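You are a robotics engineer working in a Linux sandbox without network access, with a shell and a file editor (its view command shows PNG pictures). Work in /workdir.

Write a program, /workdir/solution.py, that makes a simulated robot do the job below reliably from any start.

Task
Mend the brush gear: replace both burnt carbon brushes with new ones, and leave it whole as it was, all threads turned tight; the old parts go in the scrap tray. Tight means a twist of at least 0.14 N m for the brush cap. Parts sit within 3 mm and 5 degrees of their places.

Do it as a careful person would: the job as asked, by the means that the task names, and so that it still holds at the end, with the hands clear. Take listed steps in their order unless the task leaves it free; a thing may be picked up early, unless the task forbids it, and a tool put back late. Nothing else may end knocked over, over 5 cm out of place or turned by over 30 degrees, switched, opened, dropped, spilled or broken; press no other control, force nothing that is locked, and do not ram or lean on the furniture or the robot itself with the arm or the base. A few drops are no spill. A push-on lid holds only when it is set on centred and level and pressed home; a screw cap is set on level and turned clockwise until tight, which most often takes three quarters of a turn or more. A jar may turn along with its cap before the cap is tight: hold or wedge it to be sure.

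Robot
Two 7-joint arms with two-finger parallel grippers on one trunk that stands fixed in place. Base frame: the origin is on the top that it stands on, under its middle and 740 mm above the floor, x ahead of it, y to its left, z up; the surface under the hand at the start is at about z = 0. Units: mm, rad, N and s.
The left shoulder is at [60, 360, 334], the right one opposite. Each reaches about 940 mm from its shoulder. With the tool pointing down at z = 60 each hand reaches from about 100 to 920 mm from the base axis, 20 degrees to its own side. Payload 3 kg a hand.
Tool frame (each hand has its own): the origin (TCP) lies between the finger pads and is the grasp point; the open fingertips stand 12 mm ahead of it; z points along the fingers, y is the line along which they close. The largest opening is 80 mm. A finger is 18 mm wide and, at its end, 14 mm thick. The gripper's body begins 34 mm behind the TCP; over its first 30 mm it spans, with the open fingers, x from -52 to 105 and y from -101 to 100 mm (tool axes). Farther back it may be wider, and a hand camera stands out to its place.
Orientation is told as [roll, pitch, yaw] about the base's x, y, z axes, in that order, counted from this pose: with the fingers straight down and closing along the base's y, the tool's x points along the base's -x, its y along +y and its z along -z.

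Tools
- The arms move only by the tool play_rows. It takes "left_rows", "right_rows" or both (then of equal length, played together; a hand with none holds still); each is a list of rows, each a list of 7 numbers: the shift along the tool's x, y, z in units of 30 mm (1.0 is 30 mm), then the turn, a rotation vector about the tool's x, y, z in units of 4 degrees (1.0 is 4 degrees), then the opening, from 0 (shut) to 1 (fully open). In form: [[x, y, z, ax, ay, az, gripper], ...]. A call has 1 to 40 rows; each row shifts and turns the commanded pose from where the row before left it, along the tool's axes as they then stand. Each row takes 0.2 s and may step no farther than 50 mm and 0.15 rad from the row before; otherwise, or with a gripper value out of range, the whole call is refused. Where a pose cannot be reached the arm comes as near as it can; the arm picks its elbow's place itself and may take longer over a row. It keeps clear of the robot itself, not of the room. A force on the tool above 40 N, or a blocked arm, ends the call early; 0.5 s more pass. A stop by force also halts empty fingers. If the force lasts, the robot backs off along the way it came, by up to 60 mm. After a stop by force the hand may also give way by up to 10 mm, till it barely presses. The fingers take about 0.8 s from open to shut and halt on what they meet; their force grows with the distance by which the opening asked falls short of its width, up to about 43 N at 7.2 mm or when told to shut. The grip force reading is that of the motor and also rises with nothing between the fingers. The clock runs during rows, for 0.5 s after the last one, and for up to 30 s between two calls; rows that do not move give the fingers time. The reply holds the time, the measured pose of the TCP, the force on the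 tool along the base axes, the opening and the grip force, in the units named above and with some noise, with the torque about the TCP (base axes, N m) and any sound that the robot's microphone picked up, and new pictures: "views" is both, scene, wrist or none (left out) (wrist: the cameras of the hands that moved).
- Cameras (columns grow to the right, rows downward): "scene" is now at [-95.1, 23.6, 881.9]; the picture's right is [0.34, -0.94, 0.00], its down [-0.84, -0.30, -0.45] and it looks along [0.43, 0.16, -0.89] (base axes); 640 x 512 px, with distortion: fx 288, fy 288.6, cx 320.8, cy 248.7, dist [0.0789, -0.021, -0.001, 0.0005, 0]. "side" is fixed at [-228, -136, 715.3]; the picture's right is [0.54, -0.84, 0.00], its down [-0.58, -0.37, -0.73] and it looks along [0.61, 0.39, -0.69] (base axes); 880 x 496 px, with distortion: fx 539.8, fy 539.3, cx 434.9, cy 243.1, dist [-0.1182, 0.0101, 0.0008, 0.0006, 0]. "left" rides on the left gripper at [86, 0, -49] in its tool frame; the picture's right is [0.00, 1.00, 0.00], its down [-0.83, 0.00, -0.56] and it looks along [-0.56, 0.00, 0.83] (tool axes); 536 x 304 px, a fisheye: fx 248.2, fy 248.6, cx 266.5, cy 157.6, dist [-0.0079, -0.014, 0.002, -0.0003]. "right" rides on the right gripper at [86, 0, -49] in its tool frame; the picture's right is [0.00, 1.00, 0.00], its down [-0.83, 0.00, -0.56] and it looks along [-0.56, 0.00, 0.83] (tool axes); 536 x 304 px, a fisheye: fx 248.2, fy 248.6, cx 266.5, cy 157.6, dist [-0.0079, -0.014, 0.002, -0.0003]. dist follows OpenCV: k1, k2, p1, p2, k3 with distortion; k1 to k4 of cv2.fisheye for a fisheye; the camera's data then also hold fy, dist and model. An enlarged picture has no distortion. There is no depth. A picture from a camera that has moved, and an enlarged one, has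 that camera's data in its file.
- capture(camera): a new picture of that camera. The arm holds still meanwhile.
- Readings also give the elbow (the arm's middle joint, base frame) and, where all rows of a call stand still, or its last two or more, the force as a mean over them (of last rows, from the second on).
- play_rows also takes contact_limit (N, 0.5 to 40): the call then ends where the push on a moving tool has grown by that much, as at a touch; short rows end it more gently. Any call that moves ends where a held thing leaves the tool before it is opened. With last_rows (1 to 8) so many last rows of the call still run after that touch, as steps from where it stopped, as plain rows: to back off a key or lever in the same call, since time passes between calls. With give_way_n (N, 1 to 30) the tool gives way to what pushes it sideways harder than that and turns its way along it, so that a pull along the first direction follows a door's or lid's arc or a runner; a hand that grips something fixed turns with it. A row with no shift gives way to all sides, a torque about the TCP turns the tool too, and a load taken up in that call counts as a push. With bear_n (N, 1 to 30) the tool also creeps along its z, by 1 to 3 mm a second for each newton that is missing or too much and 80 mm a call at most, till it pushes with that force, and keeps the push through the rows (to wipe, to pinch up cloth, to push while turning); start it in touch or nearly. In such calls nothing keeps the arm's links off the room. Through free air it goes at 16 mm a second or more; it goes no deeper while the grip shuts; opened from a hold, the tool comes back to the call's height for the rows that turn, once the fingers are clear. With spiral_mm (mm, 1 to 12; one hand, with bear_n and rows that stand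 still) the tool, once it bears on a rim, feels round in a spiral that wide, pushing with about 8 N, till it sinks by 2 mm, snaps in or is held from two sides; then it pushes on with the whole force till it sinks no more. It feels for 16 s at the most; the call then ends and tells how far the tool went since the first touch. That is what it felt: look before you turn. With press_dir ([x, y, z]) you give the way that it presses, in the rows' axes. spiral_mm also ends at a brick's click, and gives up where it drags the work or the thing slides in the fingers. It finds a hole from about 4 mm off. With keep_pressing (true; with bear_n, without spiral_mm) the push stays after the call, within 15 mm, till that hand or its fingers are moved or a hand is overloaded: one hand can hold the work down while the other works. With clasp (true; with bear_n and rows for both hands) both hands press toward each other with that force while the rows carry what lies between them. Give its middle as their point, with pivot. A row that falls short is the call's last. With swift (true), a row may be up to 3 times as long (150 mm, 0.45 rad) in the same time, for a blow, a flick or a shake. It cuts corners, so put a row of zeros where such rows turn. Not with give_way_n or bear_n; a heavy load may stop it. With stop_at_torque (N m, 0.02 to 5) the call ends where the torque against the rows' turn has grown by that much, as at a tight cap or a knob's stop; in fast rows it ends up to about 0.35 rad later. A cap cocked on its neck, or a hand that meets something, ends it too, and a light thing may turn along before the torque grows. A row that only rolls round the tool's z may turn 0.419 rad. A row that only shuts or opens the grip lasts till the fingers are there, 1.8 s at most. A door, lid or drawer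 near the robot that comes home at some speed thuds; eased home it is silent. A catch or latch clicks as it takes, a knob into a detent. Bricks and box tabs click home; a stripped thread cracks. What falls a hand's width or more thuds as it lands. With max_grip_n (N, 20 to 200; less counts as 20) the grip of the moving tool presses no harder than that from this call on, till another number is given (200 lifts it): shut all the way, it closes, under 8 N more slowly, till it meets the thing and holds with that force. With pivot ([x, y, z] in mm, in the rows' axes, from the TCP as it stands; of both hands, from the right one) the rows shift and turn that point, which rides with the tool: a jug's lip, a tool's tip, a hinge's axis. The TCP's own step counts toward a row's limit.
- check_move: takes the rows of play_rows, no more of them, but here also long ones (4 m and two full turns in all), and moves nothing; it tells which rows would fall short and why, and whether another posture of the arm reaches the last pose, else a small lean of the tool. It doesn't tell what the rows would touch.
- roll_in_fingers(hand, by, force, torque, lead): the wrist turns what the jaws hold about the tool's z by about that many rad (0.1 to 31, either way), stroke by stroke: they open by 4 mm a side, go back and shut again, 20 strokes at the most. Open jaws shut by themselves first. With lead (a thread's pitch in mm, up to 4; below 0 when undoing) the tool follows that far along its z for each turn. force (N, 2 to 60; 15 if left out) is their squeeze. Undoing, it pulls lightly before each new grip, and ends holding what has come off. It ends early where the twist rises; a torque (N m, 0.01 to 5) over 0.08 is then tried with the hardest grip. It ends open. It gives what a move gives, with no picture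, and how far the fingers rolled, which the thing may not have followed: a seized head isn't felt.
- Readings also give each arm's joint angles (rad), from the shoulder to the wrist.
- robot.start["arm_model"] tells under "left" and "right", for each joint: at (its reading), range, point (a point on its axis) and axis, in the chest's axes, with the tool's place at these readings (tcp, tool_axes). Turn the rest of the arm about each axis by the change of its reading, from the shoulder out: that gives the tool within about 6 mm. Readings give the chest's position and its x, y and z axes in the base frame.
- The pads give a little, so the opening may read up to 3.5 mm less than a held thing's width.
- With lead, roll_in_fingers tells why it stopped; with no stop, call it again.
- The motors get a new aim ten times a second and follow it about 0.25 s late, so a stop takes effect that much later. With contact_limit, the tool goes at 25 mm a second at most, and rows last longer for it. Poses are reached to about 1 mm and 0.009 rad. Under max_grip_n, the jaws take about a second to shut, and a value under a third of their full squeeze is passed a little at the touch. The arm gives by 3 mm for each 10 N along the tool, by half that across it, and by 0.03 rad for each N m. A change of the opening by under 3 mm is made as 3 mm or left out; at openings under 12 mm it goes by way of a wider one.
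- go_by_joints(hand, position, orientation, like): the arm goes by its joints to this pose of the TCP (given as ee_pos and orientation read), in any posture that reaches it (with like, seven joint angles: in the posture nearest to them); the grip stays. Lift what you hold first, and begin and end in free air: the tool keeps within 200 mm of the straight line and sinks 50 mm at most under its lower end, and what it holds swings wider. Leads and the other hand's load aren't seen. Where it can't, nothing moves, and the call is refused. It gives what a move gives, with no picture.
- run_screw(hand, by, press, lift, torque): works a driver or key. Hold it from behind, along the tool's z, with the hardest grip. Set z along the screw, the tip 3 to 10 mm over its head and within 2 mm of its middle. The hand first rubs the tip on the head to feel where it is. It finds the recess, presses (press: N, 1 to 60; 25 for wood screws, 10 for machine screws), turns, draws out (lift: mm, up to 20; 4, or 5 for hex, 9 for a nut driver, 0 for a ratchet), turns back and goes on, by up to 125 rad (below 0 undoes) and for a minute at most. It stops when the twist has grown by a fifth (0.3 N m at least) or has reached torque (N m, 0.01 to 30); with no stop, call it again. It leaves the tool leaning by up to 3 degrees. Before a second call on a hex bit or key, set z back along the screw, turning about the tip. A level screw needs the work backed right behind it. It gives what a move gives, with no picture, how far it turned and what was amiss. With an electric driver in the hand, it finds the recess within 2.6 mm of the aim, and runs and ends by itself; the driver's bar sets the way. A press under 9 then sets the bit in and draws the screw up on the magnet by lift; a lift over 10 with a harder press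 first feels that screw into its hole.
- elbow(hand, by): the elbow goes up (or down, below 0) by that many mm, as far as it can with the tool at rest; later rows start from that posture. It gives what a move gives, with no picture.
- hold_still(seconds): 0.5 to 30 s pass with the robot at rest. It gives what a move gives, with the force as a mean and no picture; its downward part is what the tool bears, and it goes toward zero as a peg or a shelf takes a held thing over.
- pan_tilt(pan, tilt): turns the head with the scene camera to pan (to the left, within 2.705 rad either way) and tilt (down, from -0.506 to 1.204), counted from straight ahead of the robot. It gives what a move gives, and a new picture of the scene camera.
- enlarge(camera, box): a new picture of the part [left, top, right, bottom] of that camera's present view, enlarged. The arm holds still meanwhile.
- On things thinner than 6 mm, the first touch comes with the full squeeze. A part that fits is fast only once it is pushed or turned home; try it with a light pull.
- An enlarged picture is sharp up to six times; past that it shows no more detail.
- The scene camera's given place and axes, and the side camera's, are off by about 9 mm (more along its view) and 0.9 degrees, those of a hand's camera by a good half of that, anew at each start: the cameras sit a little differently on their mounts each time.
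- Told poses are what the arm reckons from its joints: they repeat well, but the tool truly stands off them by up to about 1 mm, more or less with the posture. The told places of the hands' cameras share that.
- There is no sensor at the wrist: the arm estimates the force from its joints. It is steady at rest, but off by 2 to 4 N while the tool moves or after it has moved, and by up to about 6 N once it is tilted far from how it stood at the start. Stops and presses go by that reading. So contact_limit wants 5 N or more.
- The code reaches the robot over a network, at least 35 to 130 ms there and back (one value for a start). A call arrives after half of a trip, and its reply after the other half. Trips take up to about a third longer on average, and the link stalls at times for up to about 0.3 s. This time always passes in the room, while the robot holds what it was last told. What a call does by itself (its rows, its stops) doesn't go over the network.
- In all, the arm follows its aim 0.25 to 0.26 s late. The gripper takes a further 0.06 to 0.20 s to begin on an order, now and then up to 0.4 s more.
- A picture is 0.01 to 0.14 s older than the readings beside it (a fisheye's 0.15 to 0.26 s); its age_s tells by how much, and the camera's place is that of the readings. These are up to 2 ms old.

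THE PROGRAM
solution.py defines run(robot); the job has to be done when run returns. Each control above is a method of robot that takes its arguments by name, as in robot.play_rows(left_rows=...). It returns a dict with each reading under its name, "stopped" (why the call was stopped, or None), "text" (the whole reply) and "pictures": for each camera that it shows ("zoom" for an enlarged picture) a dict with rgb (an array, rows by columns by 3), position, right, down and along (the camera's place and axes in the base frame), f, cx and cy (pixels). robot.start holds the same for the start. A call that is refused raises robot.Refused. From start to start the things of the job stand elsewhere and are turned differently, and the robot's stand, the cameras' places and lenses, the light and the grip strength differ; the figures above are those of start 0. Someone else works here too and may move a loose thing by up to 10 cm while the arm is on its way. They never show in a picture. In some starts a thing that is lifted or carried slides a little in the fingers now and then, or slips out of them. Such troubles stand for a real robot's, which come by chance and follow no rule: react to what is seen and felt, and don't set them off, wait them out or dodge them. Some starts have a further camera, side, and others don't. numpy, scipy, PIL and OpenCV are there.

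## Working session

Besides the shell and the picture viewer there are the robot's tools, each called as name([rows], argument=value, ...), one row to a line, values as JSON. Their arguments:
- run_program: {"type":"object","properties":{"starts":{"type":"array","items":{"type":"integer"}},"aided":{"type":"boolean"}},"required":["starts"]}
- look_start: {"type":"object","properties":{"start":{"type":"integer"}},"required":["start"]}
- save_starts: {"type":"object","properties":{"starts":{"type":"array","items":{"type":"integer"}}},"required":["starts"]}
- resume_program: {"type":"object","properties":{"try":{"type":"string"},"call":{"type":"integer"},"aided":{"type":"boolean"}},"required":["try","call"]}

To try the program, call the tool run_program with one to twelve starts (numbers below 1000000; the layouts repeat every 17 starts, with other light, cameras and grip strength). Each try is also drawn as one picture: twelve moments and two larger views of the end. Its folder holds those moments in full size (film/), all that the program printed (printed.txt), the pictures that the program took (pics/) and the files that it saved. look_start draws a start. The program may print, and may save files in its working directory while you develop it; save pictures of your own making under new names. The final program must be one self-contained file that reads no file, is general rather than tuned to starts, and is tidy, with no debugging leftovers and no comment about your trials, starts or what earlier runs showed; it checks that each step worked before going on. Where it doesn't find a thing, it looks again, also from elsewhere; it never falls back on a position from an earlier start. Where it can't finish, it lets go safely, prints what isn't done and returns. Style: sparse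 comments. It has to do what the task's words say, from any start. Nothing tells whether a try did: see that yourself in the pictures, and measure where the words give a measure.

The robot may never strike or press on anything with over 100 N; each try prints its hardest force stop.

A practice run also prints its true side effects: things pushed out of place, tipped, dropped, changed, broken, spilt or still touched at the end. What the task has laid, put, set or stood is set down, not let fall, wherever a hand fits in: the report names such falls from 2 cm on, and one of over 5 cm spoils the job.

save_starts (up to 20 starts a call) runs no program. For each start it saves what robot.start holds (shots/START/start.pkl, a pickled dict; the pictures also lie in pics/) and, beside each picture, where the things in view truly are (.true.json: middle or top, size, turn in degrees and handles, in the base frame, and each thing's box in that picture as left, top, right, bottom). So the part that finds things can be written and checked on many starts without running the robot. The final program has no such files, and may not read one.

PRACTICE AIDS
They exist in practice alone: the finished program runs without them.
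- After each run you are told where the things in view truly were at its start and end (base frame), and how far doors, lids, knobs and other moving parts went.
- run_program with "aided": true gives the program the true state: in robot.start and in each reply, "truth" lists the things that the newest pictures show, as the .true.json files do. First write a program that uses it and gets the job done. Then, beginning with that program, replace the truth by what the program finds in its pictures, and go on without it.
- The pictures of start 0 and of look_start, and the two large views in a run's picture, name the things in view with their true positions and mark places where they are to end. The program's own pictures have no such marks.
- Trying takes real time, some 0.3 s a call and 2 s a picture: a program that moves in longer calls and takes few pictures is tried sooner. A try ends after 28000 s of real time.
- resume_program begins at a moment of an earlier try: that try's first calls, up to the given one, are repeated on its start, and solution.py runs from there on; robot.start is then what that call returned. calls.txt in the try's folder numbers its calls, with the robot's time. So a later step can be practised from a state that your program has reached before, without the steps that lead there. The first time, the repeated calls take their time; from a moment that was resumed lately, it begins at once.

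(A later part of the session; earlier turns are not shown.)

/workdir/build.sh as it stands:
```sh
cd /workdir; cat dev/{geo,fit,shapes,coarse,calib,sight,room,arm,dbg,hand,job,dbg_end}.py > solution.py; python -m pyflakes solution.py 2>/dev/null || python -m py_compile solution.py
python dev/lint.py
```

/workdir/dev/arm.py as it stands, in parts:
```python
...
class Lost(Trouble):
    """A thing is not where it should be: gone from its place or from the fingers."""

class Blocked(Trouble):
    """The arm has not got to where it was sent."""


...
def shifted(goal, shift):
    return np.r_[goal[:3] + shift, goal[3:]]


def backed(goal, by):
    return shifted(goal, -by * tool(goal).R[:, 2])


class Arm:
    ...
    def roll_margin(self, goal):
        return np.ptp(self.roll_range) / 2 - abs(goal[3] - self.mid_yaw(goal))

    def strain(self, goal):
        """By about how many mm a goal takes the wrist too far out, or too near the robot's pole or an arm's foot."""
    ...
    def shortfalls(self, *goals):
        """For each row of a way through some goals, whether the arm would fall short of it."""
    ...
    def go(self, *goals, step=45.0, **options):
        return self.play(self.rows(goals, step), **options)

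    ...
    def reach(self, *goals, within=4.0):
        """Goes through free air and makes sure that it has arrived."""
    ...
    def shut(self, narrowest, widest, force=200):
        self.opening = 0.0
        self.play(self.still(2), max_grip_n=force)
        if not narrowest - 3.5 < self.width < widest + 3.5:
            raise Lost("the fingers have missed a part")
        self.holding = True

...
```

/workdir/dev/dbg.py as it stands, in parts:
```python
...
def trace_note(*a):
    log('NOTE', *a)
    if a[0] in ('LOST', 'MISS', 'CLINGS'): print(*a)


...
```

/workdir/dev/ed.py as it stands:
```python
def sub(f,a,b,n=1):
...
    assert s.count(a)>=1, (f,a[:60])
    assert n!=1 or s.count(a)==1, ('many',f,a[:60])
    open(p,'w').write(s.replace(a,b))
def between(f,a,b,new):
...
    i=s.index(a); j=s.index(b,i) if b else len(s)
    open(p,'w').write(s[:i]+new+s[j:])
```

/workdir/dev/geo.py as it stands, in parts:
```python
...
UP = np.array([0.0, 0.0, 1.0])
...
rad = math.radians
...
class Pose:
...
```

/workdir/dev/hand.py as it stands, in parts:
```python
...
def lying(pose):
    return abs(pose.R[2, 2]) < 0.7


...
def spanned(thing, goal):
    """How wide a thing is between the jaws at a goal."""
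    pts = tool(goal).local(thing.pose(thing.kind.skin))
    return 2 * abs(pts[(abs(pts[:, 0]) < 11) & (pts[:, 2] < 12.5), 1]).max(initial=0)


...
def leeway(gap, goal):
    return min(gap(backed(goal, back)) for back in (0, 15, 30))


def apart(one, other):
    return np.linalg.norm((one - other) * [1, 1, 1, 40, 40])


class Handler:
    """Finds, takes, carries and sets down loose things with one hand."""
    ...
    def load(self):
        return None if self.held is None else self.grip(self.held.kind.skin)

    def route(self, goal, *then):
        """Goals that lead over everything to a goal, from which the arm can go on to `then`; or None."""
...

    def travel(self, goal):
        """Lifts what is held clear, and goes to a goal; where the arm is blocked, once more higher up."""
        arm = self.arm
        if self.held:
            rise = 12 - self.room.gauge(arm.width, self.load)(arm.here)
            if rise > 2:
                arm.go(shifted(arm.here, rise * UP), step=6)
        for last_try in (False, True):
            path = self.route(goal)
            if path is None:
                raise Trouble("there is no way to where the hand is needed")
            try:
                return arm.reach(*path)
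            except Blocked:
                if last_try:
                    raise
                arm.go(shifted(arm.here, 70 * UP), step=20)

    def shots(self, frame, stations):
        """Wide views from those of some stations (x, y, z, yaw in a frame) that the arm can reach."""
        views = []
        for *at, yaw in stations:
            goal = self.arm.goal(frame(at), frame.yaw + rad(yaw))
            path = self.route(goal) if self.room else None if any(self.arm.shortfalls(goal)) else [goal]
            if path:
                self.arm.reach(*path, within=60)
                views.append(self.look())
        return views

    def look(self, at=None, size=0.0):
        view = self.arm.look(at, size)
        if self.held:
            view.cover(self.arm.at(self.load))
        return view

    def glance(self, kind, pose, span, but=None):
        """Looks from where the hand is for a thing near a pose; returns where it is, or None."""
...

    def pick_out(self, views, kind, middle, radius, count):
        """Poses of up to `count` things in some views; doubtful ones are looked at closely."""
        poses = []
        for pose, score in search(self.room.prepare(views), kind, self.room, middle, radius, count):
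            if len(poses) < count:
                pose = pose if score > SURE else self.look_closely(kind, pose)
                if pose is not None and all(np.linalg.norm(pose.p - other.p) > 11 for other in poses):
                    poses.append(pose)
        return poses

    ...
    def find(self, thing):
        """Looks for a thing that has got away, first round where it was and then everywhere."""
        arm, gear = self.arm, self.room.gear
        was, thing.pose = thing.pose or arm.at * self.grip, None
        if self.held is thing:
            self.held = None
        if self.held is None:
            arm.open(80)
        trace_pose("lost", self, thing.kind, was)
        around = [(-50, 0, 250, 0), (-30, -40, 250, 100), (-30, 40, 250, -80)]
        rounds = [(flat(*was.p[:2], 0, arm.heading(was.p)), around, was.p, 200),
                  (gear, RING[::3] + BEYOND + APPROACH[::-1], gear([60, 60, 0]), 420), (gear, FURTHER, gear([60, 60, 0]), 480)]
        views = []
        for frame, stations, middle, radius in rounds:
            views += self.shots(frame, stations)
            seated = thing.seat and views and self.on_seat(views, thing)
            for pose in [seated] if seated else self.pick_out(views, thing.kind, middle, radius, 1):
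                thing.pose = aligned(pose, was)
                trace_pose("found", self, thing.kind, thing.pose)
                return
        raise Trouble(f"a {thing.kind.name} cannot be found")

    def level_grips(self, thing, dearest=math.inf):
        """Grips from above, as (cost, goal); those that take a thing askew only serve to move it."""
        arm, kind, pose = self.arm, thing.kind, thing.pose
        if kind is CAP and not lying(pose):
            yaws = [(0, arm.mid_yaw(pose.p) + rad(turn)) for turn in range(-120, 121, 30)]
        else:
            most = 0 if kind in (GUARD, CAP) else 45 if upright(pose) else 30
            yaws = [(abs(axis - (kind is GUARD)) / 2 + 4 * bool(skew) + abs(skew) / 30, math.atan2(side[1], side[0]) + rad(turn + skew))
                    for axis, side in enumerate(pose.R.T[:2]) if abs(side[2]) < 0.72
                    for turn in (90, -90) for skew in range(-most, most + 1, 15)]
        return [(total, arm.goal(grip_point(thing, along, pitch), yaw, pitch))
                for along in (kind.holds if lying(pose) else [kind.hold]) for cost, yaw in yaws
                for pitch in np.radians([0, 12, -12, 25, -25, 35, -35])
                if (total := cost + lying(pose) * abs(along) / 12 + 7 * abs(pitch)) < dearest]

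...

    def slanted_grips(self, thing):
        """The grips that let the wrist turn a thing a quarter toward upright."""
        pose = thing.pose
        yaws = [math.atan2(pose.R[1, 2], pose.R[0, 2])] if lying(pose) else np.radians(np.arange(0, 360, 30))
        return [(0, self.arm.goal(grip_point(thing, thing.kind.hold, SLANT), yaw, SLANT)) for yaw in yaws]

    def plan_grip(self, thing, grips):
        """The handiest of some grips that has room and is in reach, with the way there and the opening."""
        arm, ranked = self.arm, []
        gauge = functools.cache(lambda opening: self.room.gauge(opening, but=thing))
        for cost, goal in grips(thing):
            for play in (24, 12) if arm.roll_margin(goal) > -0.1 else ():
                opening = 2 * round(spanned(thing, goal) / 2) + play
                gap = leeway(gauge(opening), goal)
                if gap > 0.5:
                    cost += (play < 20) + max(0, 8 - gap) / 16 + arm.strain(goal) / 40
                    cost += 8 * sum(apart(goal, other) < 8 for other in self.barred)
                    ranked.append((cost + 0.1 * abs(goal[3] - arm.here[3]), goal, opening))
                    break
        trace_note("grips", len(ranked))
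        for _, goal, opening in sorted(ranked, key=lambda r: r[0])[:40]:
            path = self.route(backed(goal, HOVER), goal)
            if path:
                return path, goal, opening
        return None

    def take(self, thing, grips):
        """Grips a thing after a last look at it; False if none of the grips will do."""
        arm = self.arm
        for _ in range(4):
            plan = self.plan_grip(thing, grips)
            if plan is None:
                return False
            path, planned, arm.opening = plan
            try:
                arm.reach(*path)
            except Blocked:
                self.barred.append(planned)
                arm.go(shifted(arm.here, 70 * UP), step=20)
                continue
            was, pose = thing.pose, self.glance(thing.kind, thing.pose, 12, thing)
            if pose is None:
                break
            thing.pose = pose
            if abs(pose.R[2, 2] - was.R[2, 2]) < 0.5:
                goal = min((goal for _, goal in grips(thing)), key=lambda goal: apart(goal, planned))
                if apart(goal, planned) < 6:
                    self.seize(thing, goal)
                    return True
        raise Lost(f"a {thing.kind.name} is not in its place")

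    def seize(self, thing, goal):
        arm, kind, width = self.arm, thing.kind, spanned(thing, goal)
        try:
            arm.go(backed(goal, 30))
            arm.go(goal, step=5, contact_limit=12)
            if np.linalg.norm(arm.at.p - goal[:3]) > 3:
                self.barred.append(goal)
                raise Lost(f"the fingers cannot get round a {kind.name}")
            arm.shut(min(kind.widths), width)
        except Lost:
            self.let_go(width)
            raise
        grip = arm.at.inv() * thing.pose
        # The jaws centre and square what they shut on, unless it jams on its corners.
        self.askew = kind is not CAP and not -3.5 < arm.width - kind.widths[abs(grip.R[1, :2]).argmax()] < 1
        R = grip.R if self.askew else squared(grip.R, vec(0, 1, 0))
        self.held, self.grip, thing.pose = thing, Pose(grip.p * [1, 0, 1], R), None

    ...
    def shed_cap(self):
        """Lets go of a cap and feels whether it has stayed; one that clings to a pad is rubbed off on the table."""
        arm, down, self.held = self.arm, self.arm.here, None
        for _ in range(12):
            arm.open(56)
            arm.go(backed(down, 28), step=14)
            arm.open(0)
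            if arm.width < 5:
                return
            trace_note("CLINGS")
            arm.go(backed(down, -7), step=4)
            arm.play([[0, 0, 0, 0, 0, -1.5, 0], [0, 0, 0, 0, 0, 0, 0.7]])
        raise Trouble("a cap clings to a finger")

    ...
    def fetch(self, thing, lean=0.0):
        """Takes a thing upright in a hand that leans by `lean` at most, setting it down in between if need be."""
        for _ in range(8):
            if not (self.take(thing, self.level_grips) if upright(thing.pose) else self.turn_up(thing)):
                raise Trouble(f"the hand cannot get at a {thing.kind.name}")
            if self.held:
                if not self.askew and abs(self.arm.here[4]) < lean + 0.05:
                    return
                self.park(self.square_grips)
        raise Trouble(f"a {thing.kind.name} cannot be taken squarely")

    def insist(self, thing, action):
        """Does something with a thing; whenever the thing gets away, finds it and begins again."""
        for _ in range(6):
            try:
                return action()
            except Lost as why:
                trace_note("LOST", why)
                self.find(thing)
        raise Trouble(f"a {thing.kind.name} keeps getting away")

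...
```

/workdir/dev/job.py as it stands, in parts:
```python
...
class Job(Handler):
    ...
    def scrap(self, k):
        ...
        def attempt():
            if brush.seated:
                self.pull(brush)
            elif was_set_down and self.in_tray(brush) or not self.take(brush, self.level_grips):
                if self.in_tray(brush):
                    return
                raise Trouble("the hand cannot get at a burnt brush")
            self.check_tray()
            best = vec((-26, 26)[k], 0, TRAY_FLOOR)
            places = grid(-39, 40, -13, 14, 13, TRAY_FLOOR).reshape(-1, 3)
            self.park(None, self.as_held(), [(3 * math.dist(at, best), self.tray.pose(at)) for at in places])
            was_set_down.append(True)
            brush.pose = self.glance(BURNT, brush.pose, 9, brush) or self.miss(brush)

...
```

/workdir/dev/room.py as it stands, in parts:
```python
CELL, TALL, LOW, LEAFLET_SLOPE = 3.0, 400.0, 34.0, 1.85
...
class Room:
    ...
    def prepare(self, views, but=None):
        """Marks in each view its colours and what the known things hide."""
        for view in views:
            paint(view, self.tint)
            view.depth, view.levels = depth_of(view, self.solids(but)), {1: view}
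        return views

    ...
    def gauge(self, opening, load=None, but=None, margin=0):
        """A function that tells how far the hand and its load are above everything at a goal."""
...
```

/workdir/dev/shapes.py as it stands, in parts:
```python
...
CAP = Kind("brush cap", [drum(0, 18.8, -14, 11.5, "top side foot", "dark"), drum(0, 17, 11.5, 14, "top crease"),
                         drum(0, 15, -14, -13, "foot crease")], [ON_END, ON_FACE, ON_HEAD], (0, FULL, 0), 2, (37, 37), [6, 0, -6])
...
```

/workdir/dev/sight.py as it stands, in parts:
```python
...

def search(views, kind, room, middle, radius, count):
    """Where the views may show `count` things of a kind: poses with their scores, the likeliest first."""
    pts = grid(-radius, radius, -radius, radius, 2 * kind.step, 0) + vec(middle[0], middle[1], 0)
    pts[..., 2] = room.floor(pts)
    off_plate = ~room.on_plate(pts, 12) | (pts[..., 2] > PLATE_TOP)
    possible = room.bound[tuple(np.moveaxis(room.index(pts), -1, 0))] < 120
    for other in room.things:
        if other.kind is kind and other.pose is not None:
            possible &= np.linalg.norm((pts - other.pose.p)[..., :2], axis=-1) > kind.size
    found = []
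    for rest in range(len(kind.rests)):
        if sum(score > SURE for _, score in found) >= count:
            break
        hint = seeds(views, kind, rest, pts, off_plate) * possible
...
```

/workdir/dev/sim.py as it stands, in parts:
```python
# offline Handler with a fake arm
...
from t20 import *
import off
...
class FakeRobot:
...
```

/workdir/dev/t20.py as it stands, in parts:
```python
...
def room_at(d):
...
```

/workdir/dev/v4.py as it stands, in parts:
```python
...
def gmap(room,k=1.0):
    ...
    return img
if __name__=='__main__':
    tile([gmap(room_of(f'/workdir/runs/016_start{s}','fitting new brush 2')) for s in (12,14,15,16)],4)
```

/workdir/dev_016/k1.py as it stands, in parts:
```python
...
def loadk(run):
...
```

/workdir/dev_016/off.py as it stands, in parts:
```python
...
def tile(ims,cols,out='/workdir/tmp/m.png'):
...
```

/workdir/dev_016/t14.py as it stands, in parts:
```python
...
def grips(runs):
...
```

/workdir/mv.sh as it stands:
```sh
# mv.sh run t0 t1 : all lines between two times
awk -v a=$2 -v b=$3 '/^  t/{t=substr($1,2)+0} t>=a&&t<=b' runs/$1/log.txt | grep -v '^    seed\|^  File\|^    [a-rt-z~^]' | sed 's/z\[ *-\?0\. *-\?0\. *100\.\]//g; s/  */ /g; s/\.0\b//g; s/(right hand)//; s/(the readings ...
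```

```bash
cd /workdir; sed -n 216,262p runs/037_start4/log.txt | cut -c1-220; echo; sed -n 185,200p runs/037_start10/log.txt | cut -c1-200; echo; sed -n 262,312p runs/037_start11/log.txt | cut -c1-220
```

```text
NOTE TEST DROP ('screwing on cap 1', 'brush cap') [315.1 185.6 142.2]
  t385.6 n2 p[315.1 185.6 142.1] y162.1 p-0.1 w0.0 f[-0.6  0.1 -0.5] tz0.01 e[  67. -139.  575.] 
NOTE LOST a part has slipped from the fingers
  t387.2 n1 p[315.1 185.6 142.1] y162.1 p-0.1 w79.8 f[-0.6  0.  -0.6] tz0.01 e[  67. -139.  575.] 
LOST brush cap [314.7 185.8 136.1] yaw72.0 z[ -0.  -0. 100.] TRUE [285.0, 246.0, 14.0] yaw167.0 tilt0 
  t391.9 n20 p[294.7 140.2 250. ] y65.0 p0.0 w79.8 f[ 0.4  0.3 -0.9] tz-0.03 e[  47. -224.  631.] 
  t395.9 n16 p[337.9 141.8 249.9] y165.0 p0.0 w79.8 f[-1.3 -0.8 -0.1] tz-0.04 e[  76. -214.  626.] 
  t402.0 n26 p[265.3 175.7 250. ] y-15.0 p-0.0 w79.8 f[ 1.1 -1.1  0.6] tz-0.07 e[ -30. -174.  587.] 
NOTE on seat 0.036238968725786115 6
    seed brush cap 0@159,238:0.75>0.48
    seed brush cap 0@139,246:0.38>0.42
    seed brush cap 0@175,222:0.35>0.38
    seed brush cap 0@115,306:0.25>0.03
    seed brush cap 0@303,298:0.23>0.05
    seed brush cap 1@163,234:0.74>0.78
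FOUND brush cap [157.6 235.8  18.8] yaw-8.5 z[-58. -82.   0.] TRUE [160.0, 236.0, 19.0] yaw-35.0 tilt90 
NOTE grips 0
NOTE grips 28
    short [([158.0, 236.0, 19.0], 55, 0)] row 2, 3, 4, 5 (row 2: the arm would meet the other arm; short by 14.0 mm and 0.14 rad; no clear posture reaches the last pose fro
    short [([158.0, 236.0, 19.0], 55, 0)] row 6, 7, 8 (row 6: the arm would meet the robot's body; short by 51.0 mm and 0.0 rad; no clear posture reaches the last pose from
    short [([158.0, 236.0, 19.0], 235, 0)] row 7, 8, 9, 10 (row 7: the arm would meet the other arm; short by 16.0 mm and 0.559 rad; no clear posture reaches the last pose f
    short [([158.0, 236.0, 19.0], 235, 0)] row 11, 12, 13 (row 11: the arm would meet the robot's body; short by 51.0 mm and 0.0 rad; no clear posture reaches the last pose 
    short [([154.0, 231.0, 19.0], 55, 0)] row 2, 3, 4, 5 (row 2: the arm would meet the other arm; short by 14.0 mm and 0.14 rad; no clear posture reaches the last pose fro
    short [([154.0, 231.0, 19.0], 55, 0)] row 6, 7, 8 (row 6: the arm would meet the robot's body; short by 50.0 mm and 0.0 rad; no clear posture reaches the last pose from
    short [([161.0, 241.0, 19.0], 55, 0)] row 2, 3, 4, 5 (row 2: the arm would meet the other arm; short by 23.0 mm and 0.227 rad; no clear posture reaches the last pose fr
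    short [([161.0, 241.0, 19.0], 55, 0)] row 6, 7, 8 (row 6: the arm would meet the robot's body; short by 53.0 mm and 0.0 rad; no clear posture reaches the last pose from
    short [([154.0, 231.0, 19.0], 235, 0)] row 7, 8, 9, 10 (row 7: the arm would meet the other arm; short by 13.0 mm and 0.436 rad; no clear posture reaches the last pose f
    short [([154.0, 231.0, 19.0], 235, 0)] row 11, 12, 13 (row 11: the arm would meet the robot's body; short by 51.0 mm and 0.0 rad; no clear posture reaches the last pose 
    short [([161.0, 241.0, 19.0], 235, 0)] row 7, 8, 9, 10 (row 7: the arm would meet the other arm; short by 19.0 mm and 0.681 rad; no clear posture reaches the last pose f
    short [([161.0, 241.0, 19.0], 235, 0)] row 11, 12, 13 (row 11: the arm would meet the robot's body; short by 53.0 mm and 0.0 rad; no clear posture reaches the last pose 
    short [([158.0, 236.0, 19.0], 55, -12)] row 2, 3, 4, 5 (row 2: the arm would meet the other arm; short by 13.0 mm and 0.14 rad; no clear posture reaches the last pose fro
    short [([158.0, 236.0, 19.0], 55, -12)] row 6, 7, 8 (row 6: the arm would meet the robot's body; short by 45.0 mm and 0.0 rad; no clear posture reaches the last pose from
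    short [([158.0, 236.0, 19.0], 235, 12)] row 7, 8, 9, 10 (row 7: the arm would meet the other arm; short by 13.0 mm and 0.454 rad; no clear posture reaches the last pose f
    short [([158.0, 236.0, 19.0], 235, 12)] row 11, 12, 13 (row 11: the arm would meet the robot's body; short by 47.0 mm and 0.0 rad; no clear posture reaches the last pose 
    short [([161.0, 241.0, 19.0], 55, -12)] row 2, 3, 4, 5 (row 2: the arm would meet the other arm; short by 14.0 mm and 0.14 rad; no clear posture reaches the last pose fro
    short [([161.0, 241.0, 19.0], 55, -12)] row 6, 7, 8 (row 6: the arm would meet the robot's body; short by 48.0 mm and 0.0 rad; no clear posture reaches the last pose from
    short [([158.0, 236.0, 19.0], 55, 12)] row 2, 3, 4, 5 (row 2: the arm would meet the other arm; short by 30.0 mm and 0.297 rad; no clear posture reaches the last pose fr
    short [([158.0, 236.0, 19.0], 55, 12)] row 6, 7, 8 (row 6: the arm would meet the robot's body; short by 54.0 mm and 0.0 rad; no clear posture reaches the last pose from
    short [([161.0, 241.0, 19.0], 235, 12)] row 7, 8, 9, 10 (row 7: the arm would meet the other arm; short by 14.0 mm and 0.471 rad; no clear posture reaches the last pose f
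    short [([161.0, 241.0, 19.0], 235, 12)] row 11, 12, 13 (row 11: the arm would meet the robot's body; short by 48.0 mm and 0.0 rad; no clear posture reaches the last pose 
    short [([158.0, 236.0, 19.0], 235, -12)] row 7, 8, 9, 10 (row 7: the arm would meet the other arm; short by 17.0 mm and 0.593 rad; no clear posture reaches the last pose f
    short [([158.0, 236.0, 19.0], 235, -12)] row 11, 12, 13 (row 11: the arm would meet the robot's body; short by 53.0 mm and 0.0 rad; no clear posture reaches the last pose 
    short [([154.0, 231.0, 19.0], 55, 12)] row 2, 3, 4, 5 (row 2: the arm would meet the other arm; short by 28.0 mm and 0.279 rad; no clear posture reaches the last pose fr
    short [([154.0, 231.0, 19.0], 55, 12)] row 6, 7, 8 (row 6: the arm would meet the robot's body; short by 54.0 mm and 0.0 rad; no clear posture reaches the last pose from
    short [([161.0, 241.0, 19.0], 55, 12)] row 2, 3, 4, 5 (row 2: the arm would meet the other arm; short by 31.0 mm and 0.314 rad; no clear posture reaches the last pose fr
    short [([161.0, 241.0, 19.0], 55, 12)] row 6, 7, 8 (row 6: the arm would meet the robot's body; short by 54.0 mm and 0.0 rad; no clear posture reaches the last pose from
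    short [([154.0, 231.0, 19.0], 235, -12)] row 7, 8, 9, 10 (row 7: the arm would meet the other arm; short by 16.0 mm and 0.576 rad; no clear posture reaches the last pose f

    seed brush cap 0@221,123:0.40>0.14
    seed brush cap 0@381,179:0.34>0.39
    seed brush cap 1@361,195:0.72>0.74
FOUND brush cap [356.  193.5  18.8] yaw-86.3 z[-92.  39.   0.] TRUE [357.0, 193.0, 19.0] yaw-113.0 tilt90 
NOTE grips 0
NOTE grips 0
Traceback (most recent call last):
  File "solution.py", line 1742, in run
    step()
    ~~~~^^
  File "solution.py", line 1694, in screw_on
    self.mount(cap, set_on)
    ~~~~~~~~~~^^^^^^^^^^^^^
  File "solution.py", line 1647, in mount
    self.insist(thing, persist)
    ~~~~~~~~~~~^^^^^^^^^^^^^^^^

  t466.7 n2 p[314.9  89.7 101.4] y240.7 p-0.0 w37.2 f[ 4.2 -1.6  0.1] tz0.05 e[ 190. -232.  605.] {'max_grip_n': 28}
  t467.6 n24 p[315.6  90.5 101.1] y236.4 p-0.0 w37.5 f[-0.9  1.1  0.4] tz-0.02 e[ 191. -232.  604.] {'bear_n': 5, 'stop_at_torque': 0.3} stopped in row 2 (right hand): the torque grew by the amount asked
  t468.6 n1 p[315.6  90.5 101.1] y236.4 p-0.0 w46.5 f[-1.2  0.7  0.4] tz-0.02 e[ 191. -232.  604.] 
  t469.3 n1 p[315.3  90.7 101.3] y240.7 p-0.0 w46.5 f[-0.8 -0.5  0.7] tz0.08 e[ 192. -233.  604.] 
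  t470.1 n1 p[312.5  89.1 100.2] y240.7 p-0.0 w46.5 f[-0.1 -0.5  0.7] tz0.23 e[ 191. -233.  605.] 
  t471.9 n2 p[314.3  88.  100.2] y240.7 p-0.0 w37.2 f[ 4.8 -1.1  0.5] tz0.2 e[ 192. -233.  605.] {'max_grip_n': 28}
  t473.0 n24 p[313.9  87.8 100.2] y227.5 p0.2 w37.2 f[-0.6 -1.   1.3] tz0.1 e[ 188. -232.  606.] {'bear_n': 5, 'stop_at_torque': 0.3} stopped in row 3 (right hand): the torque grew by the amount asked
  t474.0 n1 p[313.9  87.8 100.2] y227.5 p0.2 w46.2 f[-0.5  0.   0.6] tz0.13 e[ 189. -232.  606.] 
NOTE turned 3.1214353310204968
  t474.9 n2 p[312.8  87.9 140.2] y227.5 p0.2 w46.2 f[ 0.1 -0.3 -1. ] tz0.07 e[ 166. -250.  623.] 
SITS 298 brush cap [ 0.5 -0.4 -1.3] 0.70 0.53 [313.   89.3  92.7] TRUE [315.0, 88.0, 94.0] yaw59.0 tilt0
STEP screwing on cap 2 474.9 call 298
NOTE grips 54
  t478.2 n10 p[304.  328.2  66.8] y235.6 p-0.0 w62.0 f[-0.5 -0.5 -0.9] tz0.24 e[216. -99. 454.] 
GLANCE 301 brush cap [302.9 328.3  14. ] yaw-2.1 z[  0.   0. 100.] -> [303.7 328.   14. ] yaw-1.4 z[  0.   0. 100.] 0.65 TRUE [305.0, 326.0, 14.0] yaw-135.0 tilt0
  t479.3 n1 p[304.1 328.3  50.1] y235.5 p-0.0 w62.0 f[-0.4  0.2 -0.5] tz0.11 e[217. -96. 444.] 
  t481.3 n7 p[303.6 327.2  19.7] y235.5 p-0.0 w62.0 f[-0.5  0.4  0.5] tz0.09 e[219. -90. 426.] {'contact_limit': 12}
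  t482.7 n2 p[303.6 327.1  19.6] y235.5 p-0.0 w37.2 f[-0.6  0.4  0.5] tz0.08 e[219. -90. 426.] {'max_grip_n': 200}
  t483.8 n3 p[303.5 327.5  32.5] y235.5 p-0.0 w37.2 f[-0.7 -0.7 -0.9] tz-0.11 e[216. -91. 435.] 
  t485.0 n14 p[303.2 327.6 141.9] y235.5 p0.1 w0.0 f[-0.9  0.   0.5] tz0.14 e[ 208. -116.  492.]  stopped in row 4 (right hand): the held thing left the tool
NOTE LOST a part has slipped from the fingers
  t486.6 n1 p[303.3 327.5 141.8] y235.5 p0.1 w80.0 f[-0.8 -0.6 -0.5] tz0.22 e[ 208. -116.  492.] 
LOST brush cap [303.7 328.3 136.3] yaw-34.5 z[ -1.  -0. 100.] TRUE [305.0, 326.0, 14.0] yaw-135.0 tilt0 
  t492.9 n28 p[287.2 281.  250.3] y70.5 p-0.0 w80.0 f[-0.6 -0.1  0.4] tz-0.01 e[ 140. -157.  577.] 
  t496.8 n16 p[331.6 286.6 249.9] y170.5 p-0.0 w80.0 f[-0.7  0.2  0.8] tz0.18 e[ 181. -156.  558.] 
    short [([256.0, 313.0, 250.0], -9, 0)] row 5, 6 (row 5: the arm would meet the other arm; short by 2.0 mm and 0.07 rad; no clear posture reaches the last pose from here;
    short [([256.0, 313.0, 250.0], -9, 0)] row 7, 8 (row 7: the arm would meet the other arm; short by 6.0 mm and 0.0 rad; no clear posture reaches the last pose from here; 
NOTE on seat 0.0 0
    seed brush cap 0@308,296:0.77>0.55
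FOUND brush cap [306.2 297.1  14. ] yaw0.6 z[  0.   0. 100.] TRUE [309.0, 295.0, 19.0] yaw-123.0 tilt90 
NOTE grips 22
  t500.4 n11 p[305.6 296.7  67.4] y144.5 p-0.0 w62.0 f[-1.1 -1.1 -0.3] tz0.16 e[ 190. -103.  489.] 
GLANCE 319 brush cap [306.2 297.1  14. ] yaw0.6 z[  0.   0. 100.] -> [307.2 296.3  18.8] yaw147.4 z[-84.  54.   0.] 0.53 TRUE [309.0, 295.0, 19.0] yaw-123.0 tilt90
NOTE grips 34
  t502.4 n4 p[307.3 296.3  66.8] y147.4 p-0.0 w62.0 f[-1.5  0.1  0.1] tz0.15 e[ 192. -104.  489.] 
GLANCE 322 brush cap [307.2 296.3  18.8] yaw-96.1 z[-84.  54.   0.] -> [307.1 296.9  18.8] yaw147.6 z[-84.  54.   0.] 0.53 TRUE [309.0, 295.0, 19.0] yaw-123.0 tilt90
  t503.6 n1 p[307.6 297.7  49.5] y147.6 p-0.0 w62.0 f[-0.6  0.5  0.5] tz0.05 e[194. -99. 477.] 
  t505.6 n7 p[307.  297.   18.8] y147.6 p-0.0 w62.0 f[ 0.2 -0.9 -0.2] tz0.29 e[197. -91. 459.] {'contact_limit': 12}
  t507.5 n2 p[307.1 296.5  18.2] y147.6 p-0.0 w36.9 f[0.3 0.2 0.8] tz0.21 e[197. -91. 459.] {'max_grip_n': 200}
  t508.4 n2 p[306.5 296.2  30. ] y147.6 p-0.0 w36.9 f[ 0.3 -0.9 -1.5] tz0.08 e[196. -95. 467.] 
  t512.3 n15 p[283.7 160.5 234.5] y198.1 p-47.6 w36.9 f[-0.4 -1.8 -1.2] tz0.05 e[ 244. -197.  549.] 
NOTE TEST DROP ('screwing on cap 2', 'brush cap') [283.7 160.5 234.5]
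  t515.0 n2 p[283.8 160.6 234. ] y198.1 p-47.6 w0.0 f[-0.3 -0.1 -0.5] tz0.17 e[ 244. -197.  549.]  heard: thud
NOTE LOST a part has slipped from the fingers
  t516.6 n1 p[283.7 160.3 234.2] y198.1 p-47.6 w79.7 f[-0.3 -0.1 -0.5] tz0.16 e[ 244. -197.  549.] 
LOST brush cap [284.1 160.7 234.5] yaw17.8 z[-64. -21.  74.] TRUE [309.0, 295.0, 19.0] yaw-123.0 tilt90 
  t521.9 n23 p[264.  115.2 249.9] y66.7 p0.0 w79.7 f[ 0.7  0.7 -0.7] tz0.14 e[  96. -282.  649.] 
  t525.9 n16 p[309.3 117.5 249.9] y166.7 p-0.0 w79.7 f[-0.4 -0.2  0.5] tz0.1 e[ 122. -274.  643.] 
  t531.8 n26 p[235.8 148.5 250.2] y-13.3 p0.0 w79.7 f[-0.3 -0.8 -0.3] tz0.07 e[ 106. -266.  643.] 
NOTE on seat 0.17813397755213922 3
    seed brush cap 0@212,121:0.43>0.11
```

```bash
cd /workdir/dev; cat off.py | head -60; cat > t32.py <<'E'
from sim import *
def at_event(run, what, n=-1):
    K=loadk(run); d=[d for d in K if d['what']==what][n]; b=[d for d in K if 'bound' in d][0]
    h=Handler(FakeRobot()); room=room_at(d); room.bound=b['bound'].astype(np.float32); h.room=room
    h.arm.shortfalls=lambda *g:[False]; h.arm.at=Pose(*d['at']); h.arm.axes=h.arm.at.R
    return h
if __name__=='__main__':
  ims=[]
  for s in (4,10,11):
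    h=at_event(f'/workdir/runs/037_start{s}','found')
    cap=[t for t in h.room.things if t.kind is CAP and lying(t.pose)][0]
    ims.append(gmap(h.room))
    for name in ('slanted_grips','level_grips'):
        for cost,goal in getattr(h,name)(cap):
            if abs(goal[4])>0.3 and name[0]=='l' or cost>0.3: continue
            op=2*round(spanned(cap,goal)/2)+12
            print(s,name,round(cost,1),goal[:3],np.degrees(goal[3:]),op,round(leeway(h.room.gauge(op,but=cap),goal),1),round(h.arm.roll_margin(goal),2),round(h.arm.strain(goal)))
  tile(ims,3)
E
python t32.py
```

```text
# offline helpers
import json, glob, os, re, sys, time
import numpy as np, cv2
for f in os.environ.get('PARTS','geo fit shapes coarse calib sight room arm').split():
    exec(open(f'/workdir/dev/{f}.py').read())
np.set_printoptions(suppress=True, precision=2, linewidth=200)
def load(png, mount=None):
    d=json.load(open(png[:-4]+'.json')); d['rgb']=cv2.imread(png)[...,::-1]
    return View(d, mount)
def draw(view, shape, pose, img=None, k=2, col=(0,255,0)):
    if img is None: img=cv2.resize(np.ascontiguousarray(view.pic['rgb'][...,::-1]),None,fx=k,fy=k,interpolation=cv2.INTER_CUBIC)
    pts,px,n,s=outline(view,shape,pose)
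    for p in px: cv2.circle(img,tuple(((p+0.5)*k*16-8).astype(int)),16,col,-1,cv2.LINE_AA,4)
    return img
def tile(ims,cols,out='/workdir/tmp/m.png'):
    h=max(i.shape[0] for i in ims); w=max(i.shape[1] for i in ims)
    ims=[cv2.copyMakeBorder(i,0,h-i.shape[0],0,w-i.shape[1],0) for i in ims]
    while len(ims)%cols: ims.append(np.zeros_like(ims[0]))
    cv2.imwrite(out,np.vstack([np.hstack(ims[k:k+cols]) for k in range(0,len(ims),cols)]))
GC={1:(325.3,99),2:(325.3,99),4:(325.3,99),9:(325.3,99),5:(254.6,28.3),3:(219.2,-7.1)}
def gear_true(s): return flat(*GC.get(s%17,(290,63.6)),0,rad(45))
FINGER = np.array([(x, y, z) for x in (-10, 10) for y, z in ((0, 13), (15, 13), (50, -34), (8, -34), (0, -10))], float)
LENS=Pose([86,0,-49],Rotation.from_matrix(np.column_stack([[0,1,0],[-0.828,0,-0.5605],[-0.5605,0,0.828]])).as_matrix())
def wrist(png,m,width=80):
    v=load(png,m); at=v.told*LENS.inv(); v.at=at
    for side in (-1,1): v.cover(at((FINGER+[0,width/2,0])*[1,side,1]))
    return v
BR={0:[(179,134,23,-106),(239,246,23,113)],1:[(231,426,23,59),(340,293,23,44)],2:[(259,173,23,34),(384,428,23,-92)],3:[(94,56,23,-133),(189,81,23,163)],4:[(225,216,23,-112),(255,184,23,30)],5:[(134,94,23,109),(252,280,23,91)],6:[(184,124,23,146),(294,317,23,-151)],7:[(159,182,23,-9),(529,237,23,172)],8:[(156,149,23,9),(394,89,31,41)],9:[(215,138,23,-101),(330,239,23,-20)],10:[(215,248,23,82),(275,221,23,-135)],11:[(232,167,23,140),(460,364,23,-171)],12:[(296,248,23,165),(406,158,6,85)],13:[(327,311,23,62),(430,430,23,156)],14:[(164,131,23,95),(399,200,6,-172)],15:[(241,256,23,0),(382,-24,23,-84)],16:[(154,131,23,-133),(326,-24,23,0)]}
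S14=[35,36,37,41,42,44,45,46,47,48,49,50]
import pickle
def setup(s):
    m,p,yaw=pickle.load(open('/workdir/tmp/cal14.pkl','rb'))[s]
    fs=sorted(glob.glob(f'/workdir/runs/014_start{s}/pics/*zoom.png'))
    vs=[wrist(f,m) for f in fs[1:]]
    tint=np.median(np.vstack([v.soft[:380][v.clear[:380]>0] for v in vs[2:6]]),0)
    G=flat(*p,yaw)
    room=Room(G,tint); room.add(GUARD,G); room.prepare(vs)
    return [v for v in vs if v.f<400],[v for v in vs if v.f>=400],room
LOG=[]
def trace_seed(kind,rest,at,m,pose,score): LOG.append(f'{rest}@{at[0]:.0f},{at[1]:.0f}:{m:.2f}>{score:.2f}')
def hmap(room,k=2,but=None):
    h=room.heights(but)[50:320,100:380]
    img=cv2.applyColorMap((np.sqrt(np.clip(h/300,0,1))*255).astype(np.uint8),cv2.COLORMAP_TURBO); img[h==0]=255
    return cv2.resize(img[::-1,::-1],None,fx=k,fy=k,interpolation=cv2.INTER_NEAREST)
def pic(run,call):
    calls=[int(l.split()[0]) for l in open(run+'/calls.txt') if 'enlarge' in l]
    fs=sorted(glob.glob(run+'/pics/*zoom.png'),key=lambda f:int(f.split('/')[-1].split('_')[0]))
    return fs[calls.index(call)]
4 slanted_grips 0 [154.17 230.93  18.8 ] [234.9  48. ] 50 -34.1 0.96 77
10 slanted_grips 0 [350.44 195.84  18.8 ] [157.18  48.  ] 50 -30.8 1.99 60
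11 slanted_grips 0 [-75.02 -24.93  18.8 ] [257.83  48.  ] 50 -29.9 1.1 340
```

View /workdir/tmp/m.png

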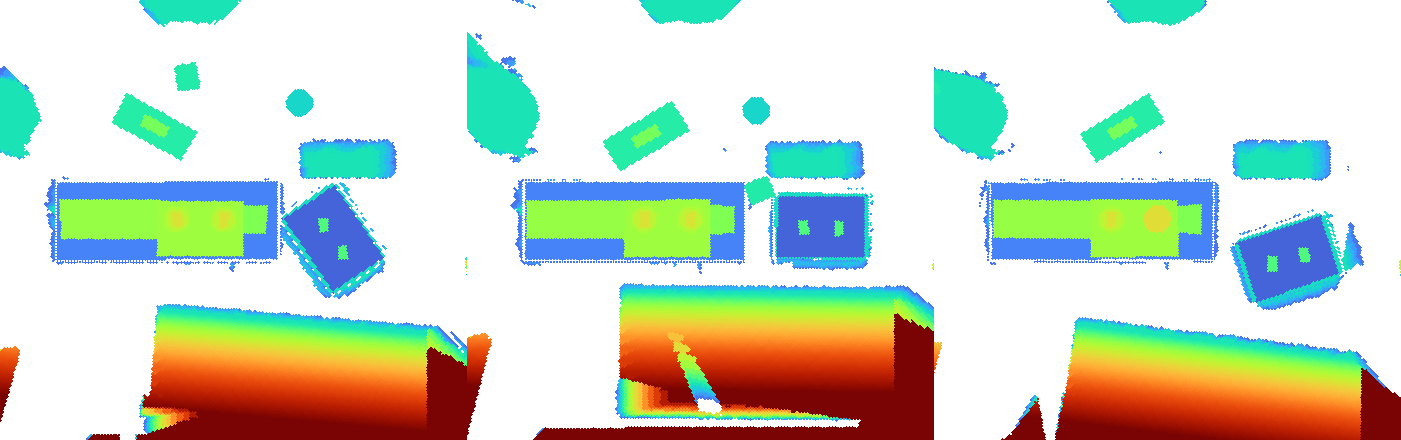

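```bash
cd /workdir; tail -42 runs/037_start46/log.txt | grep -v '^    [a-rt-z~^]\|^  File' | cut -c1-230; echo; tail -60 runs/037_start0/log.txt | grep -v '^    [a-rt-z~^]\|^  File' | cut -c1-220
```

```text
           ~~~~~~~~~^^^^^^^
    stopped = stopped or self.play(rows)
                         ~~~~~~~~~^^^^^^
<run_path>.Lost: a part has slipped from the fingers

During handling of the above exception, another exception occurred:

Traceback (most recent call last):
<run_path>.Blocked: the arm cannot get to where it is needed

  t282.4 n1 p[ 409.6 -130.1  180.6] y33.3 p0.3 w80.2 f[-0.1 -0.2  0.1] tz0.15 e[  83. -312.  656.] 
  t283.8 n4 p[ 409.2 -130.6  259.9] y33.3 p0.3 w80.2 f[ 0.6  0.4 -1.5] tz-0.03 e[  20. -318.  655.] 

STEP fitting new brush 2 308.4 call 192
NOTE grips 157
  t311.5 n8 p[238.4 247.2  92.6] y24.9 p-0.0 w37.1 f[ 0.8 -1.1  0.9] tz-0.12 e[ 157. -135.  550.] 
GLANCE 195 new brush [239.1 246.9  23. ] yaw114.9 z[  0.   0. 100.] -> [238.8 246.5  23. ] yaw113.7 z[  0.   0. 100.] 0.77 TRUE [239.0, 246.0, 23.0] yaw113.0 tilt0
  t313.1 n1 p[239.1 246.6  74.1] y23.7 p-0.0 w37.1 f[0.2 1.5 0.6] tz-0.01 e[ 160. -128.  541.] 
  t315.2 n7 p[239.9 246.7  44.5] y23.7 p-0.0 w37.1 f[-0.9  0.7  0.4] tz-0.01 e[ 164. -116.  525.] {'contact_limit': 12}
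  t316.7 n2 p[239.6 246.5  43.8] y23.7 p-0.0 w11.8 f[-0.8  0.9  0.1] tz0.04 e[ 164. -116.  524.] {'max_grip_n': 200}
  t317.9 n3 p[239.4 246.6  55.7] y23.7 p-0.0 w11.8 f[-0.8  0.7 -2.9] tz-0.32 e[ 162. -121.  531.] 
  t323.1 n21 p[265.6  40.3 156.2] y135.2 p-0.0 w11.8 f[ 1.8  3.5 -0.2] tz-0.21 e[ 106. -281.  648.] 
GRIP 202 new brush [ 0.7  0.  20.8] -> [-0.1 -0.  -0.2] 0.0 0.75 0.75  [266.1  39.8 135.6] yaw-134.7 z[ -0.   0. 100.] TRUE [267.0, 39.0, 135.0] yaw-135.0 tilt0
HOLDER 1 [ 0.6  0.1 -0. ] 0.90
  t324.5 n2 p[266.   39.5 144.4] y135.2 p-0.0 w11.8 f[1.  2.6 1.3] tz-0.08 e[ 115. -275.  645.] 
  t325.6 n2 p[266.5  40.7 135.6] y135.2 p-0.0 w11.8 f[0.  1.7 0.4] tz0.1 e[ 123. -270.  642.] {'contact_limit': 8}
  t327.2 n19 p[266.4  40.5 131.5] y135.2 p-0.0 w11.8 f[0.  2.1 1. ] tz-0.02 e[ 126. -268.  640.] {'contact_limit': 6} stopped in row 5 (right hand): the force on the tool changed by as much as was asked
  t332.6 n2 p[263.7  40.1 102. ] y135.3 p-0.2 w11.8 f[ 0.3  2.1 -0.7] tz-0.06 e[ 148. -253.  630.] {'bear_n': 10, 'spiral_mm': 3, 'press_dir': [5.0415867642832856e-05, 2.738268796495802e-20, 0.9999999987291202]} the righ
  t333.7 n1 p[263.7  40.1 101.9] y135.3 p-0.2 w29.8 f[ 0.4  2.  -0.7] tz-0.06 e[ 148. -253.  630.] 
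  t334.7 n2 p[263.8  39.7 141.9] y135.3 p-0.2 w29.8 f[-1.2  2.3 -1. ] tz-0.19 e[ 116. -275.  644.] 
SITS 209 new brush [-0.1 -0.1 -1.4] 0.94 0.64 [266.2  39.8  79.6] TRUE [265.0, 39.0, 81.0] yaw-135.0 tilt0
STEP screwing on cap 1 334.7 call 209
NOTE grips 10
  t338.3 n11 p[336.9 321.6  68.2] y112.8 p0.0 w61.8 f[-0.4  0.8 -1.3] tz-0.23 e[214. -98. 454.] 
GLANCE 212 brush cap [337.7 321.1  14. ] yaw-2.5 z[  0.   0. 100.] -> [337.9 318.6  14. ] yaw3.0 z[   0.   -0. -100.] 0.64 TRUE [336.0, 319.0, 14.0] yaw-74.0 tilt180
NOTE grips 8
  t340.4 n4 p[338.5 318.6  61.4] y112.7 p0.0 w49.6 f[-0.7  1.2  1.2] tz0.14 e[216. -99. 452.] 
GLANCE 215 brush cap [337.9 318.6  14. ] yaw3.0 z[   0.   -0. -100.] -> [337.8 318.5  14. ] yaw4.0 z[   0.   -0. -100.] 0.67 TRUE [336.0, 319.0, 14.0] yaw-74.0 tilt180
  t341.7 n1 p[337.7 318.8  43.4] y112.7 p0.0 w49.6 f[0.5 1.5 0. ] tz-0.15 e[217. -95. 442.] 
  t343.8 n7 p[338.  318.2  12.3] y112.7 p0.0 w49.6 f[0.5 1.1 1.5] tz0.17 e[219. -89. 423.] {'contact_limit': 12}
  t345.5 n2 p[338.  318.2  12.3] y112.7 p0.0 w37.4 f[0.6 1.1 1.6] tz0.17 e[219. -89. 423.] {'max_grip_n': 200}
  t346.8 n3 p[337.9 318.8  24.3] y112.7 p0.0 w37.4 f[ 0.7  0.6 -2.1] tz-0.38 e[218. -91. 430.] 
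    short [([315.0, 90.0, 138.0], 240, 180)] row 4, 5, 6, 7, 8, 9, 10, 11, 12, 13, 14 (row 4: the arm would meet the other arm; short by 0.0 mm and 0.192 rad; another posture 
Traceback (most recent call last):
<run_path>.Trouble: there is no way to where the hand is needed

  t349.2 n3 p[304.7 344.8  39.9] y112.7 p-0.0 w37.4 f[ 2.4  2.3 -0.9] tz0.05 e[202. -80. 425.] 
NOTE TEST DROP ('screwing on cap 1', 'brush cap') [304.7 344.8  39.9]
  t352.1 n2 p[303.5 345.   40.9] y112.7 p-0.0 w0.0 f[ 1.7  2.1 -0.9] tz-0.08 e[202. -81. 426.] 
  t353.2 n1 p[303.5 345.   40.8] y112.7 p-0.0 w17.9 f[ 1.7  2.1 -0.9] tz-0.08 e[202. -81. 426.] 
  t356.0 n11 p[304.4 344.4 259.7] y112.7 p-0.0 w17.9 f[ 1.   1.5 -2.6] tz-0.09 e[ 184. -118.  515.] 
```

```bash
cd /workdir; grep -n "TEST DROP" runs/037_start46/log.txt; bash mv.sh 037_start46 235 283 210 | tail -32; grep -n seed runs/037_start46/log.txt | tail -32 | awk '{printf "%s ", $5}'
```

```text
130:NOTE TEST DROP ('unscrewing cap 2', 'brush cap') [278.6  -8.1 137.7]
 t254.4 n7 p[278.6 -8.1 137.7] y202.8 p-0 w37.2 f[-0.1 1.1 -1.2] e[ 101. -291. 651.] 
NOTE TEST DROP ('unscrewing cap 2', 'brush cap') [278.6 -8.1 137.7]
 t257.2 n2 p[278.8 -7.9 137.7] y202.8 p-0 w0 f[-0.3 0.9 -1.3] e[ 101. -291. 651.] 
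NOTE LOST a part has slipped from the fingers
 t258.8 n1 p[278.8 -7.9 137.7] y202.8 p-0 w80.2 f[-0.3 1. -1.3] e[ 101. -291. 651.] 
LOST brush cap [279.2 -7.7 131.6] yaw-67.3 TRUE [265, 39, 94] yaw-135 tilt0 
 t264.6 n26 p[251.9 -49.4 249.8] y58.1 p-0 w80.2 f[ 0.1 0.2 -0.8] e[ -71. -346. 633.] 
 t268.6 n16 p[297.8 -54.8 249.9] y158.1 p-0 w80.2 f[-0.5 1. 0.7] e[ 1. -361. 655.] 
 t274.6 n26 p[228.9 -12.1 249.8] y-21.9 p0 w80.2 f[-0.6 0.7 -0.3] e[-112. -307. 607.] 
NOTE on seat 0.0473414266709402 6
 t281.6 n16 p[ 409.9 -131. 180.8] y33.3 p0.3 w80.2 f[-0.1 0. 0.3] e[ 83. -313. 656.] stopped in row 16 : the force on the tool passed its limit at 40 N 
Traceback (most recent call last):
<run_path>.Lost: a part has slipped from the fingers

During handling of the above exception, another exception occurred:

Traceback (most recent call last):
<run_path>.Blocked: the arm cannot get to where it is needed

 t282.4 n1 p[ 409.6 -130.1 180.6] y33.3 p0.3 w80.2 f[-0.1 -0.2 0.1] e[ 83. -312. 656.] 
0@493,216:0.88>0.65 0@297,247:0.49>0.81 1@411,157:0.70>0.47 1@348,67:0.53>0.16 1@294,16:0.41>0.18 1@429,160:0.41>0.24 1@597,514:0.39>0.25 1@51,-11:0.39>0.19 1@333,55:0.39>0.14 2@414,154:0.54>0.24 2@345,70:0.48>0.17 2@597,511:0.43>0.18 2@315,40:0.43>0.01 2@396,148:0.41>0.24 2@330,55:0.39>0.14 2@663,439:0.38>0.15 0@215,108:0.40>0.12 0@219,132:0.35>0.08 0@439,-104:0.31>0.22 0@207,88:0.31>0.12 0@343,76:0.19>0.12 1@211,100:0.42>0.20 1@219,124:0.37>0.15 1@431,-116:0.28>0.31 1@203,80:0.26>0.15 1@267,48:0.24>0.13 2@215,108:0.39>0.11 2@439,-104:0.35>0.26 2@223,128:0.34>0.07 2@207,88:0.30>0.11 2@423,-120:0.20>0.19 
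```

```bash
cd /workdir/dev; cat ed.py; cat > e21.py <<'E'
from ed import *
sub('arm.py','''class Blocked(Trouble):''','''class Turned(Trouble):
    """A thing is in its place but rests otherwise than was thought."""


class Blocked(Trouble):''')
between('hand.py','    def travel(self, goal):','    def look(self, at=None','''    def follow(self, path, within=4.0):
        """Goes along a path; where the arm is blocked, it rises and returns False."""
        try:
            self.arm.reach(*path, within=within)
        except Blocked:
            self.arm.go(shifted(self.arm.here, 70 * UP), step=20)
            return False
        return True

    def travel(self, goal):
        """Lifts what is held clear, and goes to a goal."""
        arm = self.arm
        if self.held:
            rise = 12 - self.room.gauge(arm.width, self.load)(arm.here)
            if rise > 2:
                arm.go(shifted(arm.here, rise * UP), step=6)
        for _ in range(2):
            path = self.route(goal)
            if path and self.follow(path):
                return
        raise Blocked("there is no way to where the hand is needed")

    def shots(self, frame, stations):
        """Wide views from those of some stations (x, y, z, yaw in a frame) that the arm can reach."""
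        views = []
        for *at, yaw in stations:
            goal = self.arm.goal(frame(at), frame.yaw + rad(yaw))
            path = self.route(goal) if self.room else None if any(self.arm.shortfalls(goal)) else [goal]
            if path and self.follow(path, 60):
                views.append(self.look())
        return views

''')
sub('hand.py','''                if path:
                    arm.reach(*path, within=30)
                    found''','''                if path and self.follow(path, 30):
                    found''')
sub('hand.py','''    def pick_out(self, views, kind, middle, radius, count):
        """Poses of up to `count` things in some views; doubtful ones are looked at closely."""
        poses = []
        for pose, score in search(self.room.prepare(views), kind, self.room, middle, radius, count):''','''    def pick_out(self, views, kind, middle, radius, count, under=120):
        """Poses of up to `count` things, where the heights are `under` so much; doubtful ones are looked at closely."""
        poses = []
        for pose, score in search(self.room.prepare(views), kind, self.room, middle, radius, count, under):''')
sub('hand.py','self.pick_out(views, thing.kind, middle, radius, 1):','self.pick_out(views, thing.kind, middle, radius, 1, LOW + 10):')
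sub('sight.py','def search(views, kind, room, middle, radius, count):','def search(views, kind, room, middle, radius, count, under):')
sub('sight.py',', -1, 0))] < 120',', -1, 0))] < under')
sub('hand.py','enumerate(pose.R.T[:2]) if','enumerate(pose.R.T) if')
sub('hand.py','''                gap = leeway(gauge(opening), goal)
                if gap > 0.5:''','''                gap = leeway(gauge(opening), goal) if opening <= 80 else 0
                if gap > 0.5:''')
between('hand.py','            try:\n                arm.reach(*path)\n            except Blocked:\n                self.barred','        raise Lost(f"a {thing.kind.name} is not in its place")','''            if not self.follow(path):
                self.barred.append(planned)
                continue
            was, pose = thing.pose, self.glance(thing.kind, thing.pose, 12, thing)
            if pose is None:
                break
            thing.pose = pose
            if abs(pose.R[2, 2] - was.R[2, 2]) > 0.5:
                raise Turned(f"a {thing.kind.name} has tipped over")
            goal = min((goal for _, goal in grips(thing)), key=lambda goal: apart(goal, planned))
            if apart(goal, planned) < 6:
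                self.seize(thing, goal)
                return True
''')
sub('hand.py','arm.shut(min(kind.widths), width)','arm.shut(min(width, *kind.widths), width)')
sub('hand.py','''        arm, down, self.held = self.arm, self.arm.here, None
''','''        arm, down, clear, self.held = self.arm, self.arm.here, 20 - self.load[:, 2].min(), None
''')
sub('hand.py','arm.go(backed(down, 28), step=14)','arm.go(backed(down, clear), step=14)')
sub('hand.py','''        for _ in range(6):
            try:
                return action()
            except Lost as why:''','''        for _ in range(8):
            try:
                return action()
            except Turned:
                trace_note("TURNED")
                continue
            except Lost as why:''')
E
python e21.py; cd ..; bash build.sh; grep -n "under" dev/sight.py dev/hand.py | head
```

```text
def sub(f,a,b,n=1):
    p=f'/workdir/dev/{f.removesuffix(".py")}.py'; s=open(p).read()
    assert s.count(a)>=1, (f,a[:60])
    assert n!=1 or s.count(a)==1, ('many',f,a[:60])
    open(p,'w').write(s.replace(a,b))
def between(f,a,b,new):
    p=f'/workdir/dev/{f.removesuffix(".py")}.py'; s=open(p).read()
    i=s.index(a); j=s.index(b,i) if b else len(s)
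    open(p,'w').write(s[:i]+new+s[j:])
unused: ['VERBOSE', 'TRUTH']
dev/sight.py:123:def search(views, kind, room, middle, radius, count, under):
dev/sight.py:128:    possible = room.bound[tuple(np.moveaxis(room.index(pts), -1, 0))] < under
dev/hand.py:149:    def pick_out(self, views, kind, middle, radius, count, under=120):
dev/hand.py:150:        """Poses of up to `count` things, where the heights are `under` so much; doubtful ones are looked at closely."""
dev/hand.py:152:        for pose, score in search(self.room.prepare(views), kind, self.room, middle, radius, count, under):
```

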